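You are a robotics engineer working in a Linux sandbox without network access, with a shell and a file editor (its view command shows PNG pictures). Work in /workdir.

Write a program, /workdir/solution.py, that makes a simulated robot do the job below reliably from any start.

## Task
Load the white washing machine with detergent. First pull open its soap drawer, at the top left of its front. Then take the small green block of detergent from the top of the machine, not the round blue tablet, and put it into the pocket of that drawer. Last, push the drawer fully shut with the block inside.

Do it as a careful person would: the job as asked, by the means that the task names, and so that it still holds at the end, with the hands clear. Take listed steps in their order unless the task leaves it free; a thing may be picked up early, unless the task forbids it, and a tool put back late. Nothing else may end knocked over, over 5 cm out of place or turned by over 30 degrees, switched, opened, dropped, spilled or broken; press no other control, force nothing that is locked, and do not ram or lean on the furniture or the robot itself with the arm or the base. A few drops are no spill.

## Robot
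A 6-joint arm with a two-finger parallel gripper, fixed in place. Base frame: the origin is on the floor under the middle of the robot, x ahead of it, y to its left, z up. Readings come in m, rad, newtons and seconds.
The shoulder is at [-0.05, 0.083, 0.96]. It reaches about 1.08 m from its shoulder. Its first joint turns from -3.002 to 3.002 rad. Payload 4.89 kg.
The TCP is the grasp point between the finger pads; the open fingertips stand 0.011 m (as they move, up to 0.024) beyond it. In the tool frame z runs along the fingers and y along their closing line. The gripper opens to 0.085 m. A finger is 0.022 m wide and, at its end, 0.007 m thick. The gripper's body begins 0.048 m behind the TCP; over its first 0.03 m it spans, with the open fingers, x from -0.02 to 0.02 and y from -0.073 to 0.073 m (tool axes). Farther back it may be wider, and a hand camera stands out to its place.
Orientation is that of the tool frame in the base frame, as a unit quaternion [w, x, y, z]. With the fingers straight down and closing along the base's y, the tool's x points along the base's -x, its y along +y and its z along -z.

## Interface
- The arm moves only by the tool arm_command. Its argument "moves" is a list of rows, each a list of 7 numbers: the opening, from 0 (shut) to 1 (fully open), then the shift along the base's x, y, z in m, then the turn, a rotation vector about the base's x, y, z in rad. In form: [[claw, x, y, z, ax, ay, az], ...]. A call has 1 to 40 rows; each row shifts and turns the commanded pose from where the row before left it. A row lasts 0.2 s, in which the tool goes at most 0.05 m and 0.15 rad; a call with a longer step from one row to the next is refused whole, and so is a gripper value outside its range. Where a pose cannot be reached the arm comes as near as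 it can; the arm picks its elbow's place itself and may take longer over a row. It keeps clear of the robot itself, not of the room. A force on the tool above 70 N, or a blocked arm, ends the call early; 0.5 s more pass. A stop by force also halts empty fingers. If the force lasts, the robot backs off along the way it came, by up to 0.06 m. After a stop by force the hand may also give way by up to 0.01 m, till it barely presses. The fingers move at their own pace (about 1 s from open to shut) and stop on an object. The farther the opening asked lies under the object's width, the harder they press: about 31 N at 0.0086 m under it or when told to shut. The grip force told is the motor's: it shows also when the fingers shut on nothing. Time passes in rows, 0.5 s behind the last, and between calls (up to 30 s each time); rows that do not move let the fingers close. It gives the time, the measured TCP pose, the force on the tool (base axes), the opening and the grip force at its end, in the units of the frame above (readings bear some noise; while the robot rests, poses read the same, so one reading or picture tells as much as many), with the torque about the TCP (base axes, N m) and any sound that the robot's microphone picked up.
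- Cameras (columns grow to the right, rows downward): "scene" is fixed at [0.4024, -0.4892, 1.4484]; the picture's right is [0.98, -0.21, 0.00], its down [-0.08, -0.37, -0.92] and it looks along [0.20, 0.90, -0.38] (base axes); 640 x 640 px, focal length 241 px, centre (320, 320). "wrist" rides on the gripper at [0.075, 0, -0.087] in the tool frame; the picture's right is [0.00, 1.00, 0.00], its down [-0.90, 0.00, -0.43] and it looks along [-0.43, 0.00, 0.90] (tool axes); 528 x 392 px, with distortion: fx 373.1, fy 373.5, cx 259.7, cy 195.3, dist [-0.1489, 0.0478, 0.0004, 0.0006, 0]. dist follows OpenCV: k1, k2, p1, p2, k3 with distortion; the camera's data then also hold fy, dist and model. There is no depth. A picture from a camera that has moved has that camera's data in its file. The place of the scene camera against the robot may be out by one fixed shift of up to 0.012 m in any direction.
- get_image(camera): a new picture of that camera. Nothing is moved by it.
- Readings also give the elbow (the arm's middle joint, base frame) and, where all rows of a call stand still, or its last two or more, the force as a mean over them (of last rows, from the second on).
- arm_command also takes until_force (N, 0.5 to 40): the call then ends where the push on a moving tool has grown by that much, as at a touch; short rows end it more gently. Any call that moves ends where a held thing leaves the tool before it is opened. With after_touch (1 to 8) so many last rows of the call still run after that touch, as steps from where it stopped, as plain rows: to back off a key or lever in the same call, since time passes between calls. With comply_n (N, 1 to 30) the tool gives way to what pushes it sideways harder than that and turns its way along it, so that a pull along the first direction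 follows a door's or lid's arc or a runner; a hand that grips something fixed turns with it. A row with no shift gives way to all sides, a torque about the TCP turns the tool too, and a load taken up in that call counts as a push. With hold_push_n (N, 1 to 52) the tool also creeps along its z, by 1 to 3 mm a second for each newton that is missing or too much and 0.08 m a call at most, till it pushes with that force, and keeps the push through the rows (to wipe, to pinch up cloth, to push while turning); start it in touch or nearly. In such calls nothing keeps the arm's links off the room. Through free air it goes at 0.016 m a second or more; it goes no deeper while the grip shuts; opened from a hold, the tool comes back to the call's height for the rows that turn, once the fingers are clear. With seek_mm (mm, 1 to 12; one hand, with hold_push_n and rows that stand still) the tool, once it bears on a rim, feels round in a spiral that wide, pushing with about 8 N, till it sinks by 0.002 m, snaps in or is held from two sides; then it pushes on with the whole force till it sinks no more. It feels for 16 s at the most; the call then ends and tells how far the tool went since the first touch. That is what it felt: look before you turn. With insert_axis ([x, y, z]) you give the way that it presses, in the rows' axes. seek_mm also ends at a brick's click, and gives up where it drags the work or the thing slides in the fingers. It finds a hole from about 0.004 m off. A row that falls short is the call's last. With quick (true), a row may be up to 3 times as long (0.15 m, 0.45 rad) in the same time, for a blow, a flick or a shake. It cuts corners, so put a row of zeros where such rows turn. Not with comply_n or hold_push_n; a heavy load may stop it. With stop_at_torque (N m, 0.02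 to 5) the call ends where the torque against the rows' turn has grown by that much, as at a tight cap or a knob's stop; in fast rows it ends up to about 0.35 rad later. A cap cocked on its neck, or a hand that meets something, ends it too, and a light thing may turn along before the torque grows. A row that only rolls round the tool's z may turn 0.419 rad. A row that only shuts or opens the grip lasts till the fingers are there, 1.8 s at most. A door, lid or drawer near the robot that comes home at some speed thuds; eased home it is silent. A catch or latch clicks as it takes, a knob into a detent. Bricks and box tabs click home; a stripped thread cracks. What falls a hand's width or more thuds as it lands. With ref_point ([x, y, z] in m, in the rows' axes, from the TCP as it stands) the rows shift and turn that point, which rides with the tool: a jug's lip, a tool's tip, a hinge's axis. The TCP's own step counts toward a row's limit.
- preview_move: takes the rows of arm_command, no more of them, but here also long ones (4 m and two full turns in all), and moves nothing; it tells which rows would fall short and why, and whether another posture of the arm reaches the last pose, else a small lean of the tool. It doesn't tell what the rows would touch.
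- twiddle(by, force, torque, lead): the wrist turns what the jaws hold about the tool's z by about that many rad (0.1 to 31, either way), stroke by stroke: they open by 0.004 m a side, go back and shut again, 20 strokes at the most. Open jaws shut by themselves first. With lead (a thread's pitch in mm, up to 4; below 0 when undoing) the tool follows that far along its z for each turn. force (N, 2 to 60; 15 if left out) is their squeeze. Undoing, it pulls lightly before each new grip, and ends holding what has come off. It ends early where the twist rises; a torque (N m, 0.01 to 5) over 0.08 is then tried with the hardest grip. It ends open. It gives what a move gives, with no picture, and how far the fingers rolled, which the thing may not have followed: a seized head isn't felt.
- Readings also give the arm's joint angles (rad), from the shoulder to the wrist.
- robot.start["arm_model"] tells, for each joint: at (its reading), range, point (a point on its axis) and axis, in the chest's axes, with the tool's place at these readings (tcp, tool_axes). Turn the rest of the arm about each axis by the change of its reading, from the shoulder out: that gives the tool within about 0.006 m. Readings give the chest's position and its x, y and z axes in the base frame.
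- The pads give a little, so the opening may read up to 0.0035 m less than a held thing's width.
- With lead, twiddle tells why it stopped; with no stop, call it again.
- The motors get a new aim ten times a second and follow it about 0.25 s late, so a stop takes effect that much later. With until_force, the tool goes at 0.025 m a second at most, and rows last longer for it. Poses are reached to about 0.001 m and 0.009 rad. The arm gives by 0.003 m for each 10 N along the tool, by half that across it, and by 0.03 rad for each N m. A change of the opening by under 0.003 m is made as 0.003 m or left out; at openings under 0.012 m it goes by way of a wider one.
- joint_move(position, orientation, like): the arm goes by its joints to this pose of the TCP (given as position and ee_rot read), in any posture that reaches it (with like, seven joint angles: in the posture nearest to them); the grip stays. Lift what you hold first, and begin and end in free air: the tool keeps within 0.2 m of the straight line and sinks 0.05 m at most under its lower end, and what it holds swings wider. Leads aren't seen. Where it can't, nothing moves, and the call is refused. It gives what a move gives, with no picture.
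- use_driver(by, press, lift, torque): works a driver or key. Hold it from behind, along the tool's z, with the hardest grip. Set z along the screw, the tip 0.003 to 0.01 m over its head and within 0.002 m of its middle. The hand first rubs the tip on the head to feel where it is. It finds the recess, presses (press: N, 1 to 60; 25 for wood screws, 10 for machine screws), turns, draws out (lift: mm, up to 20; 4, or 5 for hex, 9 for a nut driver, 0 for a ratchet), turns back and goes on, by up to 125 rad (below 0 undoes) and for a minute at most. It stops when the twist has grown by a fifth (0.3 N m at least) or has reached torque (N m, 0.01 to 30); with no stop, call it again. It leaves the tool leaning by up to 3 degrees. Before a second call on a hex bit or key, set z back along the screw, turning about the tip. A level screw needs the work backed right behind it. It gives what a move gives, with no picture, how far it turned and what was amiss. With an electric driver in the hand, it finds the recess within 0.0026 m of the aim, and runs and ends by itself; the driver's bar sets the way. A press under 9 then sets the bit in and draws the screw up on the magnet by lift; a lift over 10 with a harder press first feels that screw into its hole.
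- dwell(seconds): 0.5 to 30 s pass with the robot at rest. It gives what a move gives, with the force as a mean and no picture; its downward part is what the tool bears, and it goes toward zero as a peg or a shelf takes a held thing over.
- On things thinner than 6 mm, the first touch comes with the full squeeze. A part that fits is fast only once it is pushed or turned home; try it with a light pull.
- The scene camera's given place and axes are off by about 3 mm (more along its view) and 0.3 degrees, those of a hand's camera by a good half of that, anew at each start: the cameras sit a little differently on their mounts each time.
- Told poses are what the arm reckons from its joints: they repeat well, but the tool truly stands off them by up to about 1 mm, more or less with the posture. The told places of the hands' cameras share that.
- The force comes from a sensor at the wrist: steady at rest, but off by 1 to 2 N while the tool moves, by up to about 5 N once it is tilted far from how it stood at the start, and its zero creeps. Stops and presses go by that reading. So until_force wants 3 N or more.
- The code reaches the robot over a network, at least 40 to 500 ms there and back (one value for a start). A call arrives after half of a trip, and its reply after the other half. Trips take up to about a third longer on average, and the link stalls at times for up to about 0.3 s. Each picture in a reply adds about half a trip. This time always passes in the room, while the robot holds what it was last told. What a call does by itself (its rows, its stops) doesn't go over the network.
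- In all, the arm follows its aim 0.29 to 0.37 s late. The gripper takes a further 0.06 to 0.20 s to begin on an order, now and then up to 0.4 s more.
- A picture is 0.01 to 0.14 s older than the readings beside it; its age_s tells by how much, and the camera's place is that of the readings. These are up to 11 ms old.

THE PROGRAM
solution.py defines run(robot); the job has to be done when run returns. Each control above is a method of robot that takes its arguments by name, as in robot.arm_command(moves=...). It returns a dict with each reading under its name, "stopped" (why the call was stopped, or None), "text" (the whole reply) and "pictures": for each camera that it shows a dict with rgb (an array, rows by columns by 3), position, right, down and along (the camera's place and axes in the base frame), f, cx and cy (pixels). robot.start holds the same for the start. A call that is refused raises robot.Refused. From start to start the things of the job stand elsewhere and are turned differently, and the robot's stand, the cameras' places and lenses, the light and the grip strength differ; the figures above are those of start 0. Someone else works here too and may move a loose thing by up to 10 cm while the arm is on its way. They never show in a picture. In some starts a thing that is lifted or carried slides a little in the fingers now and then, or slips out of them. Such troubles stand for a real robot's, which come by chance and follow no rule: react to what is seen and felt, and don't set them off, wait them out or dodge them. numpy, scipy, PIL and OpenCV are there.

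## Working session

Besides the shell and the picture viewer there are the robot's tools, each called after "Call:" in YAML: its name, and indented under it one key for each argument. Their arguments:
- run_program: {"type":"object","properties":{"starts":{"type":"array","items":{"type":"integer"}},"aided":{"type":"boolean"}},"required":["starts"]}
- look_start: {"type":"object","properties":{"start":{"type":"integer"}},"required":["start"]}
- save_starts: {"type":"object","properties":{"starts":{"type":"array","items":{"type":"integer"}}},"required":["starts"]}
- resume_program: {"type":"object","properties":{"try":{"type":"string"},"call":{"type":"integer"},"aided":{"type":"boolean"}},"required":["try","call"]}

Start 0 reads:
time_s: 0.0
position: [0.292, 0.5324, 1.1263]
ee_rot: [0.001, 0.0, 1.0, 0.001]
wrist_force: [0.0, 0.0, 0.0]
wrist_torque: [0.0, 0.0, 0.0]
width: 0.0853
finger_force: 0.1
joint angles: [0.927, 0.173, 0.0, 1.426, 1.6, 1.571, 0.927]
elbow: [0.0979, 0.0622, 1.3791]
chest position: [0.0001, 0.0001, 0.96]
chest axes: [[1.0, 0.0, 0.0], [0.0, 1.0, 0.0], [0.0, 0.0, 1.0]]
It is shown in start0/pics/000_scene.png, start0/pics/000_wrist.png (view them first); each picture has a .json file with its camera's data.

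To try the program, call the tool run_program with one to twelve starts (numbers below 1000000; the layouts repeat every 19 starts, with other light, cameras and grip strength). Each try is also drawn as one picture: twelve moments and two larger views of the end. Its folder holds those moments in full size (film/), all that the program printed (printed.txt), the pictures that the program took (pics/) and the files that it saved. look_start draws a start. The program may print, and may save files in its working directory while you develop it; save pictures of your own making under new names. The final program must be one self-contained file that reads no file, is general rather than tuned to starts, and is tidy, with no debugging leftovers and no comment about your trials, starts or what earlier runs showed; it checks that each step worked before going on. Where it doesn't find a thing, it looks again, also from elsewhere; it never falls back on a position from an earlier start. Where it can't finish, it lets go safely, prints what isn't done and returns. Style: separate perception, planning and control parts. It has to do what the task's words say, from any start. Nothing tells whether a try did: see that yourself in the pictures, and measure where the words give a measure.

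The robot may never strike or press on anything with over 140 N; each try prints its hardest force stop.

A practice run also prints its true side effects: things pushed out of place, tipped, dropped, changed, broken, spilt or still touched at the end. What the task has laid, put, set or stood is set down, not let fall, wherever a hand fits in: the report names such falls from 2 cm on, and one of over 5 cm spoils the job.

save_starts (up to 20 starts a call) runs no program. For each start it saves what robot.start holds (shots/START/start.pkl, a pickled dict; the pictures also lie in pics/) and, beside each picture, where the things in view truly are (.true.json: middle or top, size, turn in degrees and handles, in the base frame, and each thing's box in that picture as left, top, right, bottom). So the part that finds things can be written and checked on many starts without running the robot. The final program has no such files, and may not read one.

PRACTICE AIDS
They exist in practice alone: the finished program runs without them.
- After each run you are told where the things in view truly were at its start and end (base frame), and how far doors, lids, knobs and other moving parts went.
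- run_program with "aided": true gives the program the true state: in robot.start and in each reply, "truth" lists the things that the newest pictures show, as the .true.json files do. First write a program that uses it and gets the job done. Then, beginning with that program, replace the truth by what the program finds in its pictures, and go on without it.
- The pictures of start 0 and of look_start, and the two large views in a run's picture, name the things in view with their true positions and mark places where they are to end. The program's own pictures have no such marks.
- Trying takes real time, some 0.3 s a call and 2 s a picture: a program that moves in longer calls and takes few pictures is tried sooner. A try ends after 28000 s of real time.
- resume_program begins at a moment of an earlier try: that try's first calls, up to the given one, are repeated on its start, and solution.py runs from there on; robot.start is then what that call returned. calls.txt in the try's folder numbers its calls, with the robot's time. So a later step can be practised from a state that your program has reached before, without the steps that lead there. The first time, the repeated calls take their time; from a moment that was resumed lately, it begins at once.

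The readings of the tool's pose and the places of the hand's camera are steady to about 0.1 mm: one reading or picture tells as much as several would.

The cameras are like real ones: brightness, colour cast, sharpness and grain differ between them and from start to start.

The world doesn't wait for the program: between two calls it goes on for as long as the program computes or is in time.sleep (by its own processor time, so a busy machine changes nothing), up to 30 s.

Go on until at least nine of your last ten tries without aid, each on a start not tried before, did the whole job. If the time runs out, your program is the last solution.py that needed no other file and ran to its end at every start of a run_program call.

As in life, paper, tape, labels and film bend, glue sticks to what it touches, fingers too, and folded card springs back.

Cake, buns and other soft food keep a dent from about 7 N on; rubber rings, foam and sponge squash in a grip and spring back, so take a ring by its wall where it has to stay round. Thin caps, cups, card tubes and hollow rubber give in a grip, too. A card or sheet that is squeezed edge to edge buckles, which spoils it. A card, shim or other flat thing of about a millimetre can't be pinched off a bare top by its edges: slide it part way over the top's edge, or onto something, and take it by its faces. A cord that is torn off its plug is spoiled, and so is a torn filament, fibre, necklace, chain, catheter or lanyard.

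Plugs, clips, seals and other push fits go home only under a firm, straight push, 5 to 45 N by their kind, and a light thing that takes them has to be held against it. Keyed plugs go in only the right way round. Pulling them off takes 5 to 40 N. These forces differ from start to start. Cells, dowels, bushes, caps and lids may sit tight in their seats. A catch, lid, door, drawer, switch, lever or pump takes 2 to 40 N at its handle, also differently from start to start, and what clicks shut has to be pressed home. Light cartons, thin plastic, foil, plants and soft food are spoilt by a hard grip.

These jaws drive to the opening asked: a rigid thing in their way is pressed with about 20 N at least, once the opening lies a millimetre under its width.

```bash
cd /workdir; ls -laR . | head -50; cat start0/pics/*.json; nproc; python3 -V
```

```text
.:
total 16
drwxr-xr-x  4 agent agent 4096 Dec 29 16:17 .
drwxr-xr-x 22 root  root  4096 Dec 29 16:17 ..
drwxr-xr-x  2 agent agent 4096 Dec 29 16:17 pics
drwxr-xr-x  3 agent agent 4096 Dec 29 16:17 start0

./pics:
total 8
drwxr-xr-x 2 agent agent 4096 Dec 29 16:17 .
drwxr-xr-x 4 agent agent 4096 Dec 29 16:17 ..

./start0:
total 12
drwxr-xr-x 3 agent agent 4096 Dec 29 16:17 .
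drwxr-xr-x 4 agent agent 4096 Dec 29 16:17 ..
drwxr-xr-x 2 agent agent 4096 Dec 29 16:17 pics

./start0/pics:
total 1028
drwxr-xr-x 2 agent agent   4096 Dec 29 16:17 .
drwxr-xr-x 3 agent agent   4096 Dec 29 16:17 ..
-rw-r--r-- 1 agent agent    198 Jan  1  1970 000_scene.json
-rw-r--r-- 1 agent agent 690550 Jan  1  1970 000_scene.png
-rw-r--r-- 1 agent agent    273 Jan  1  1970 000_wrist.json
-rw-r--r-- 1 agent agent 343836 Jan  1  1970 000_wrist.png
{"position": [0.4024, -0.4892, 1.4484], "right": [0.9771, -0.2129, 0.0], "down": [-0.0813, -0.3732, -0.9242], "along": [0.1967, 0.903, -0.3819], "f": 240.9, "cx": 320.0, "cy": 320.0, "age_s": 0.116}{"position": [0.2174, 0.5328, 1.2134], "right": [-0.0008, 1.0, 0.0009], "down": [0.9023, 0.0003, 0.4312], "along": [0.4312, 0.0012, -0.9023], "f": 373.1, "cx": 259.7, "cy": 195.3, "fy": 373.5, "dist": [-0.1489, 0.0478, 0.0004, 0.0006, 0], "model": "radial", "age_s": 0.042}2
Python 3.13.15
```

View /workdir/start0/pics/000_scene.png

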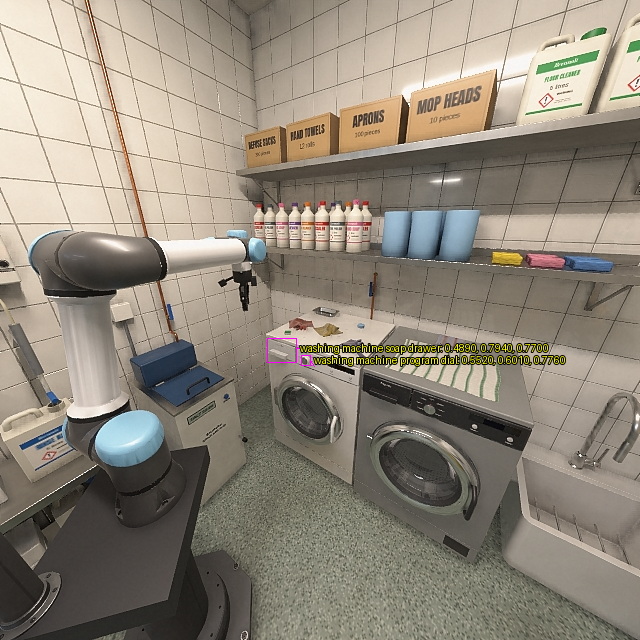

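View /workdir/start0/pics/000_wrist.png

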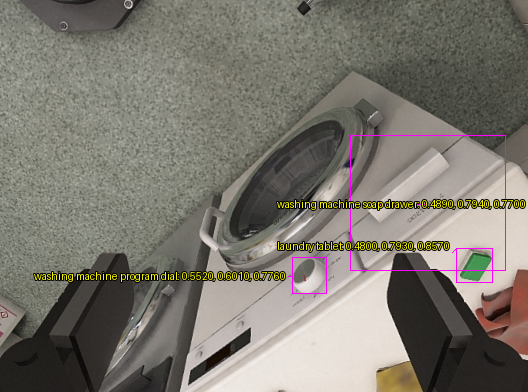

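Call:
save_starts:
  starts: [0,1,2,3,4,5,6,7,8,9,10,11,12,13,14,15,16,17,18]

```text
shots/0: start.pkl, pics/000_scene.true.json, pics/000_wrist.true.json
shots/1: start.pkl, pics/000_scene.true.json, pics/000_wrist.true.json
shots/2: start.pkl, pics/000_scene.true.json, pics/000_wrist.true.json
shots/3: start.pkl, pics/000_scene.true.json, pics/000_wrist.true.json
shots/4: start.pkl, pics/000_scene.true.json, pics/000_wrist.true.json
shots/5: start.pkl, pics/000_scene.true.json, pics/000_wrist.true.json
shots/6: start.pkl, pics/000_scene.true.json, pics/000_wrist.true.json
shots/7: start.pkl, pics/000_scene.true.json, pics/000_wrist.true.json
shots/8: start.pkl, pics/000_scene.true.json, pics/000_wrist.true.json
shots/9: start.pkl, pics/000_scene.true.json, pics/000_wrist.true.json
shots/10: start.pkl, pics/000_scene.true.json, pics/000_wrist.true.json
shots/11: start.pkl, pics/000_scene.true.json, pics/000_wrist.true.json
shots/12: start.pkl, pics/000_scene.true.json, pics/000_wrist.true.json
shots/13: start.pkl, pics/000_scene.true.json, pics/000_wrist.true.json
shots/14: start.pkl, pics/000_scene.true.json, pics/000_wrist.true.json
shots/15: start.pkl, pics/000_scene.true.json, pics/000_wrist.true.json
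shots/16: start.pkl, pics/000_scene.true.json, pics/000_wrist.true.json
shots/17: start.pkl, pics/000_scene.true.json, pics/000_wrist.true.json
shots/18: start.pkl, pics/000_scene.true.json, pics/000_wrist.true.json
```

```bash
cd /workdir; ls shots/0 shots/0/pics; cat shots/0/pics/*.true.json; python3 -c "
import pickle
s=pickle.load(open('shots/0/start.pkl','rb'))
for k,v in s.items():
    if k=='pictures':
        for c,p in v.items(): print(c,{a:(b if a!='rgb' else b.shape) for a,b in p.items()})
    else: print(k,v)
"
```

```text
shots/0:
pics
start.pkl

shots/0/pics:
000_scene.json
000_scene.png
000_scene.true.json
000_wrist.json
000_wrist.png
000_wrist.true.json
{"time_s": 0.0, "things": [{"name": "washing machine soap drawer", "centre": [0.489, 0.794, 0.77], "handles": [[0.412, 0.723, 0.751]], "moves": "slides", "axis": [-0.71, -0.71, 0.0], "now": 0.0, "shut_open": [0.0, 0.2], "box": [267, 338, 296, 362]}, {"name": "laundry tablet", "centre": [0.48, 0.793, 0.857], "size": [0.036, 0.026, 0.015], "yaw": -14.0, "tilt": 0, "foot_top_z": [0.85, 0.865]}, {"name": "washing machine program dial", "centre": [0.552, 0.601, 0.776], "handles": [[0.551, 0.6, 0.776]], "moves": "turns", "axis": [0.71, 0.71, 0.0], "pivot": [0.559, 0.609, 0.776], "now": 0.0, "shut_open": [0.0, 315.0], "box": [301, 355, 310, 365]}]}{"time_s": 0.0, "things": [{"name": "washing machine soap drawer", "centre": [0.489, 0.794, 0.77], "handles": [[0.412, 0.723, 0.751]], "moves": "slides", "axis": [-0.71, -0.71, 0.0], "now": 0.0, "shut_open": [0.0, 0.2], "box": [350, 135, 505, 270]}, {"name": "laundry tablet", "centre": [0.48, 0.793, 0.857], "size": [0.036, 0.026, 0.015], "yaw": -14.0, "tilt": 0, "foot_top_z": [0.85, 0.865], "box": [456, 248, 492, 282]}, {"name": "washing machine program dial", "centre":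 [0.552, 0.601, 0.776], "handles": [[0.551, 0.6, 0.776]], "moves": "turns", "axis": [0.71, 0.71, 0.0], "pivot": [0.559, 0.609, 0.776], "now": 0.0, "shut_open": [0.0, 315.0], "box": [292, 257, 326, 293]}]}stopped None
text time_s: 0.0
position: [0.292, 0.5324, 1.1263]
ee_rot: [0.001, 0.0, 1.0, 0.001]
wrist_force: [0.0, 0.0, 0.0]
wrist_torque: [0.0, 0.0, 0.0]
width: 0.0853
finger_force: 0.1
joint angles: [0.927, 0.173, 0.0, 1.426, 1.6, 1.571, 0.927]
elbow: [0.0979, 0.0622, 1.3791]
chest position: [0.0001, 0.0001, 0.96]
chest axes: [[1.0, 0.0, 0.0], [0.0, 1.0, 0.0], [0.0, 0.0, 1.0]]
time_s 0.0
position [0.292, 0.5324, 1.1263]
ee_rot [0.001, 0.0, 1.0, 0.001]
wrist_force [0.0, 0.0, 0.0]
wrist_torque [0.0, 0.0, 0.0]
width 0.0853
finger_force 0.1
joint angles [0.927, 0.173, 0.0, 1.426, 1.6, 1.571, 0.927]
elbow [0.0979, 0.0622, 1.3791]
chest position [0.0001, 0.0001, 0.96]
chest axes [[1.0, 0.0, 0.0], [0.0, 1.0, 0.0], [0.0, 0.0, 1.0]]
scene {'position': array([ 0.4024, -0.4892,  1.4484]), 'right': array([ 0.9771, -0.2129,  0.    ]), 'down': array([-0.0813, -0.3732, -0.9242]), 'along': array([ 0.1967,  0.903 , -0.3819]), 'f': 240.9, 'cx': 320.0, 'cy': 320.0, 'age_s': 0.116, 'rgb': (640, 640, 3)}
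wrist {'position': array([0.2174, 0.5328, 1.2134]), 'right': array([-8.e-04,  1.e+00,  9.e-04]), 'down': array([9.023e-01, 3.000e-04, 4.312e-01]), 'along': array([ 0.4312,  0.0012, -0.9023]), 'f': 373.1, 'cx': 259.7, 'cy': 195.3, 'fy': 373.5, 'dist': array([-0.1489,  0.0478,  0.0004,  0.0006,  0.    ]), 'model': 'radial', 'age_s': 0.042, 'rgb': (392, 528, 3)}
arm_model {'at': [0.92747, 0.17226, 0.0, 1.42593, 1.59994, 1.57149, 0.92747], 'range': [[-2.96706, 2.96706], [-1.65806, 1.95477], [0.0, 0.0], [0.03491, 2.86234], [-1.15192, 4.76475], [-2.96706, 2.96706], [-3.05433, 3.05433]], 'point': [[0.06, 0.0, 0.0], [-0.0504, 0.0828, 0.0], [-0.0504, 0.0828, 0.0], [0.0981, 0.0625, 0.4187], [0.3332, 0.376, 0.408], [0.2315, 0.4522, 0.408], [0.2917, 0.5323, 0.3081]], 'axis': [[0.0, 0.0, 1.0], [-0.8001, 0.5999, 0.0], [0.0, 0.0, 0.0], [-0.8001, 0.5999, 0.0], [0.8001, -0.5999, 0.0], [-0.5999, -0.8001, -0.0017], [0.0016, 0.0009, -1.0]], 'slides': [False, False, False, False, False, False, False], 'tcp': [0.2919, 0.5324, 0.1661], 'tool_axes': [[-1.0, 0.0, -0.0016], [0.0, 1.0, 0.0009], [0.0016, 0.0009, -1.0]]}
```

```bash
cd /workdir; python3 -c "
import pickle,json,numpy as np
from PIL import Image
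np.set_printoptions(precision=3,suppress=True)
W=[];S=[]
for i in range(19):
    s=pickle.load(open(f'shots/{i}/start.pkl','rb'))
    t={}
    for c in ('scene','wrist'):
        for x in json.load(open(f'shots/{i}/pics/000_{c}.true.json'))['things']: t[x['name']]=x
    print(i,s['position'],s['ee_rot'],s['chest position'],s['joint angles'],s['pictures']['scene']['position'],s['pictures']['scene']['f'],s['pictures']['wrist']['f'])
    for n,x in t.items(): print('    ',n,{k:v for k,v in x.items() if k not in('name','box','moves','pivot','now','tilt')})
    W.append(s['pictures']['wrist']['rgb']);S.append(s['pictures']['scene']['rgb'])
def mont(L,nc,fn):
    h=max(a.shape[0] for a in L);w=max(a.shape[1] for a in L)
    nr=(len(L)+nc-1)//nc
    M=np.zeros((nr*h,nc*w,3),np.uint8)
    for i,a in enumerate(L): M[i//nc*h:i//nc*h+a.shape[0],i%nc*w:i%nc*w+a.shape[1]]=a
    Image.fromarray(M).save(fn)
mont(W[:10],3,'w0.png');mont(W[10:],3,'w1.png');mont(S[:6],3,'s0.png');mont(S[6:12],3,'s1.png');mont(S[12:],3,'s2.png')
"
```

```text
0 [0.292, 0.5324, 1.1263] [0.001, 0.0, 1.0, 0.001] [0.0001, 0.0001, 0.96] [0.927, 0.173, 0.0, 1.426, 1.6, 1.571, 0.927] [ 0.402 -0.489  1.448] 240.9 373.1
     washing machine soap drawer {'centre': [0.489, 0.794, 0.77], 'handles': [[0.412, 0.723, 0.751]], 'axis': [-0.71, -0.71, 0.0], 'shut_open': [0.0, 0.2]}
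     laundry tablet {'centre': [0.48, 0.793, 0.857], 'size': [0.036, 0.026, 0.015], 'yaw': -14.0, 'foot_top_z': [0.85, 0.865]}
     washing machine program dial {'centre': [0.552, 0.601, 0.776], 'handles': [[0.551, 0.6, 0.776]], 'axis': [0.71, 0.71, 0.0], 'shut_open': [0.0, 315.0]}
1 [0.2033, 0.5371, 1.0468] [0.0, 0.001, 1.0, 0.0] [0.0, 0.0001, 0.96] [1.066, 0.138, 0.0, 1.67, 1.806, 1.571, 1.068] [ 0.4   -0.639  1.503] 241.1 373.1
     washing machine soap drawer {'centre': [0.454, 0.9, 0.77], 'handles': [[0.376, 0.829, 0.751]], 'axis': [-0.71, -0.71, 0.0], 'shut_open': [0.0, 0.2]}
     washing machine program dial {'centre': [0.517, 0.708, 0.776], 'handles': [[0.515, 0.706, 0.776]], 'axis': [0.71, 0.71, 0.0], 'shut_open': [0.0, 315.0]}
2 [-0.0487, 0.5583, 1.1496] [-0.001, 0.001, 1.0, 0.0] [0.0001, -0.0001, 0.9599] [1.525, 0.143, 0.0, 1.4, 1.543, 1.569, 1.525] [ 0.401 -0.488  1.507] 257.9 373.1
     washing machine soap drawer {'centre': [0.489, 0.794, 0.77], 'handles': [[0.412, 0.723, 0.751]], 'axis': [-0.71, -0.71, 0.0], 'shut_open': [0.0, 0.2]}
     laundry tablet {'centre': [0.517, 0.728, 0.857], 'size': [0.036, 0.026, 0.015], 'yaw': -89.0, 'foot_top_z': [0.85, 0.865]}
     softener water valve {'centre': [-0.157, 0.921, 0.983], 'handles': [[-0.156, 0.92, 1.005]], 'axis': [0.71, -0.71, 0.0], 'shut_open': [0.0, 90.0]}
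3 [0.0768, 0.5043, 1.0421] [0.0, 0.0, 1.0, 0.0] [-0.0, -0.0, 0.9598] [1.269, 0.019, 0.0, 1.812, 1.831, 1.571, 1.269] [ 0.395 -0.49   1.45 ] 265.4 373.1
     washing machine soap drawer {'centre': [0.418, 0.794, 0.77], 'handles': [[0.341, 0.723, 0.751]], 'axis': [-0.71, -0.71, 0.0], 'shut_open': [0.0, 0.2]}
     laundry tablet {'centre': [0.349, 0.856, 0.857], 'size': [0.036, 0.026, 0.015], 'yaw': 127.0, 'foot_top_z': [0.85, 0.865]}
4 [0.2899, 0.3916, 1.1039] [0.001, 0.003, 1.0, 0.001] [0.0, -0.0001, 0.96] [0.74, -0.136, 0.0, 1.796, 1.663, 1.571, 0.745] [0.059 0.499 1.341] 288.0 373.1
     washing machine soap drawer {'centre': [0.489, 0.794, 0.77], 'handles': [[0.412, 0.723, 0.751]], 'axis': [-0.71, -0.71, 0.0], 'shut_open': [0.0, 0.2]}
     laundry tablet {'centre': [0.652, 0.639, 0.857], 'size': [0.036, 0.026, 0.015], 'yaw': 14.0, 'foot_top_z': [0.85, 0.865]}
5 [0.3041, 0.3683, 1.1115] [0.0, 0.0, 1.0, 0.0] [-0.0001, -0.0, 0.96] [0.677, -0.166, 0.0, 1.803, 1.637, 1.571, 0.677] [ 0.051 -0.638  1.508] 305.0 373.1
     washing machine soap drawer {'centre': [0.454, 0.829, 0.77], 'handles': [[0.376, 0.758, 0.751]], 'axis': [-0.71, -0.71, 0.0], 'shut_open': [0.0, 0.2]}
     laundry tablet {'centre': [0.663, 0.644, 0.857], 'size': [0.036, 0.026, 0.015], 'yaw': 140.0, 'foot_top_z': [0.85, 0.865]}
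6 [0.1629, 0.5256, 1.0528] [0.0, 0.0, 1.0, 0.0] [0.0001, 0.0, 0.96] [1.124, 0.087, 0.0, 1.712, 1.798, 1.571, 1.124] [ 0.403 -0.641  1.501] 257.9 373.1
     washing machine soap drawer {'centre': [0.489, 0.794, 0.77], 'handles': [[0.412, 0.723, 0.751]], 'axis': [-0.71, -0.71, 0.0], 'shut_open': [0.0, 0.2]}
7 [0.3913, 0.4363, 1.1406] [0.0, -0.001, 1.0, 0.001] [-0.0001, -0.0, 0.9599] [0.674, 0.091, 0.0, 1.482, 1.574, 1.569, 0.672] [0.058 0.502 1.34 ] 274.4 373.1
     washing machine soap drawer {'centre': [0.418, 0.865, 0.77], 'handles': [[0.341, 0.794, 0.751]], 'axis': [-0.71, -0.71, 0.0], 'shut_open': [0.0, 0.2]}
     laundry tablet {'centre': [0.554, 0.72, 0.857], 'size': [0.036, 0.026, 0.015], 'yaw': -121.0, 'foot_top_z': [0.85, 0.865]}
     washing machine program dial {'centre': [0.481, 0.672, 0.776], 'handles': [[0.48, 0.671, 0.776]], 'axis': [0.71, 0.71, 0.0], 'shut_open': [0.0, 315.0]}
8 [0.4044, 0.2684, 1.0858] [0.0, 0.0, 1.0, 0.0] [0.0, 0.0, 0.9601] [0.349, -0.173, 0.0, 1.874, 1.7, 1.571, 0.349] [0.058 0.499 1.34 ] 293.7 373.1
     washing machine soap drawer {'centre': [0.383, 0.829, 0.77], 'handles': [[0.305, 0.758, 0.751]], 'axis': [-0.71, -0.71, 0.0], 'shut_open': [0.0, 0.2]}
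     laundry tablet {'centre': [0.357, 0.8, 0.857], 'size': [0.036, 0.026, 0.015], 'yaw': -71.0, 'foot_top_z': [0.85, 0.865]}
     washing machine power button {'centre': [0.561, 0.533, 0.76], 'handles': [[0.56, 0.532, 0.76]], 'axis': [0.71, 0.71, 0.0], 'shut_open': [0.0, 0.002]}
9 [0.2608, 0.3756, 1.1197] [-0.001, 0.001, 1.0, 0.0] [-0.0, -0.0001, 0.9599] [0.759, -0.208, 0.0, 1.813, 1.606, 1.571, 0.761] [ 0.401 -0.488  1.509] 241.6 373.1
     washing machine soap drawer {'centre': [0.418, 0.865, 0.77], 'handles': [[0.341, 0.793, 0.751]], 'axis': [-0.71, -0.71, 0.0], 'shut_open': [0.0, 0.2]}
     laundry tablet {'centre': [0.604, 0.714, 0.857], 'size': [0.036, 0.026, 0.015], 'yaw': -139.0, 'foot_top_z': [0.85, 0.865]}
10 [0.3959, 0.2942, 1.0671] [-0.001, -0.001, 1.0, 0.0] [0.0001, 0.0, 0.9598] [0.414, -0.141, 0.0, 1.895, 1.754, 1.571, 0.412] [0.059 0.5   1.342] 279.4 373.1
     washing machine soap drawer {'centre': [0.453, 0.829, 0.77], 'handles': [[0.376, 0.758, 0.751]], 'axis': [-0.71, -0.71, 0.0], 'shut_open': [0.0, 0.2]}
     laundry tablet {'centre': [0.575, 0.655, 0.857], 'size': [0.036, 0.026, 0.015], 'yaw': -129.0, 'foot_top_z': [0.85, 0.865]}
11 [0.1648, 0.5649, 1.1154] [0.0, 0.0, 1.0, 0.0] [0.0001, 0.0001, 0.96] [1.152, 0.159, 0.0, 1.468, 1.627, 1.571, 1.152] [ 0.4   -0.488  1.507] 255.9 373.1
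     washing machine soap drawer {'centre': [0.454, 0.829, 0.77], 'handles': [[0.376, 0.758, 0.751]], 'axis': [-0.71, -0.71, 0.0], 'shut_open': [0.0, 0.2]}
     laundry tablet {'centre': [0.543, 0.769, 0.857], 'size': [0.036, 0.026, 0.015], 'yaw': -161.0, 'foot_top_z': [0.85, 0.865]}
12 [-0.0847, 0.4242, 1.0779] [0.0, 0.0, 1.0, 0.0] [-0.0001, -0.0001, 0.96] [1.597, -0.141, 0.0, 1.868, 1.726, 1.571, 1.597] [ 0.398 -0.639  1.504] 281.7 373.1
     washing machine soap drawer {'centre': [0.489, 0.865, 0.77], 'handles': [[0.412, 0.793, 0.751]], 'axis': [-0.71, -0.71, 0.0], 'shut_open': [0.0, 0.2]}
     laundry tablet {'centre': [0.567, 0.694, 0.857], 'size': [0.036, 0.026, 0.015], 'yaw': 137.0, 'foot_top_z': [0.85, 0.865]}
13 [0.5176, 0.1615, 1.0763] [0.001, 0.0, 1.0, 0.001] [-0.0001, 0.0, 0.9601] [0.058, -0.049, 0.0, 1.789, 1.744, 1.569, 0.058] [ 0.226 -0.64   1.507] 267.3 373.1
     washing machine soap drawer {'centre': [0.489, 0.865, 0.77], 'handles': [[0.412, 0.793, 0.751]], 'axis': [-0.71, -0.71, 0.0], 'shut_open': [0.0, 0.2]}
14 [0.1429, 0.4444, 1.0876] [0.0, 0.0, 1.0, 0.0] [-0.0, 0.0002, 0.96] [1.086, -0.134, 0.0, 1.838, 1.703, 1.571, 1.084] [ 0.402 -0.641  1.502] 315.8 373.1
     washing machine soap drawer {'centre': [0.454, 0.758, 0.77], 'handles': [[0.376, 0.687, 0.751]], 'axis': [-0.71, -0.71, 0.0], 'shut_open': [0.0, 0.2]}
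     laundry tablet {'centre': [0.645, 0.557, 0.857], 'size': [0.036, 0.026, 0.015], 'yaw': 68.0, 'foot_top_z': [0.85, 0.865]}
15 [0.5214, 0.2908, 1.1075] [0.001, 0.0, 1.0, 0.0] [0.0002, 0.0001, 0.9601] [0.314, 0.089, 0.0, 1.569, 1.66, 1.571, 0.314] [0.059 0.647 1.341] 253.7 373.1
     washing machine soap drawer {'centre': [0.454, 0.829, 0.77], 'handles': [[0.376, 0.758, 0.751]], 'axis': [-0.71, -0.71, 0.0], 'shut_open': [0.0, 0.2]}
     laundry tablet {'centre': [0.528, 0.735, 0.857], 'size': [0.036, 0.026, 0.015], 'yaw': -61.0, 'foot_top_z': [0.85, 0.865]}
     washing machine start button {'centre': [0.706, 0.459, 0.76], 'handles': [[0.705, 0.457, 0.76]], 'axis': [0.71, 0.71, 0.0], 'shut_open': [0.0, 0.002]}
     washing machine power button {'centre': [0.632, 0.533, 0.76], 'handles': [[0.631, 0.532, 0.76]], 'axis': [0.71, 0.71, 0.0], 'shut_open': [0.0, 0.002]}
     used blue cloth {'centre': [0.748, 0.578, 0.865], 'corners': [[0.781, 0.683, 0.851], [0.675, 0.595, 0.856], [0.762, 0.474, 0.857], [0.823, 0.61, 0.865]], 'top_z': 0.893, 'own_corners': [[0.781, 0.683, 0.851], [0.809, 0.612, 0.851], [0.786, 0.476, 0.851], [0.749, 0.621, 0.852]], 'lies_open': 0.33}
16 [-0.0009, 0.4427, 1.0661] [0.0, -0.001, 1.0, 0.001] [-0.0, 0.0001, 0.9602] [1.403, -0.14, 0.0, 1.897, 1.759, 1.571, 1.401] [ 0.396 -0.493  1.5  ] 251.6 373.1
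     washing machine soap drawer {'centre': [0.524, 0.829, 0.77], 'handles': [[0.447, 0.758, 0.751]], 'axis': [-0.71, -0.71, 0.0], 'shut_open': [0.0, 0.2]}
     laundry tablet {'centre': [0.658, 0.683, 0.857], 'size': [0.036, 0.026, 0.015], 'yaw': 90.0, 'foot_top_z': [0.85, 0.865]}
17 [0.1029, 0.5638, 1.1011] [0.0, -0.001, 1.0, 0.0] [0.0001, -0.0, 0.96] [1.257, 0.14, 0.0, 1.527, 1.667, 1.571, 1.255] [ 0.402 -0.489  1.505] 282.1 373.1
     washing machine soap drawer {'centre': [0.489, 0.794, 0.77], 'handles': [[0.412, 0.723, 0.751]], 'axis': [-0.71, -0.71, 0.0], 'shut_open': [0.0, 0.2]}
     laundry tablet {'centre': [0.646, 0.619, 0.857], 'size': [0.036, 0.026, 0.015], 'yaw': 151.0, 'foot_top_z': [0.85, 0.865]}
18 [0.5446, 0.0439, 1.1167] [0.001, 0.0, 1.0, 0.0] [-0.0, -0.0001, 0.9601] [-0.188, -0.056, 0.0, 1.693, 1.639, 1.571, -0.19] [0.056 0.492 1.502] 245.4 373.1
     washing machine soap drawer {'centre': [0.829, -0.1, 0.77], 'handles': [[0.758, -0.022, 0.751]], 'axis': [-0.71, 0.71, 0.0], 'shut_open': [0.0, 0.2]}
     laundry tablet {'centre': [0.667, -0.477, 0.857], 'size': [0.036, 0.026, 0.015], 'yaw': 171.0, 'foot_top_z': [0.85, 0.865]}
     washing machine program dial {'centre': [0.637, -0.163, 0.776], 'handles': [[0.635, -0.162, 0.776]], 'axis': [0.71, -0.71, 0.0], 'shut_open': [0.0, 315.0]}
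```

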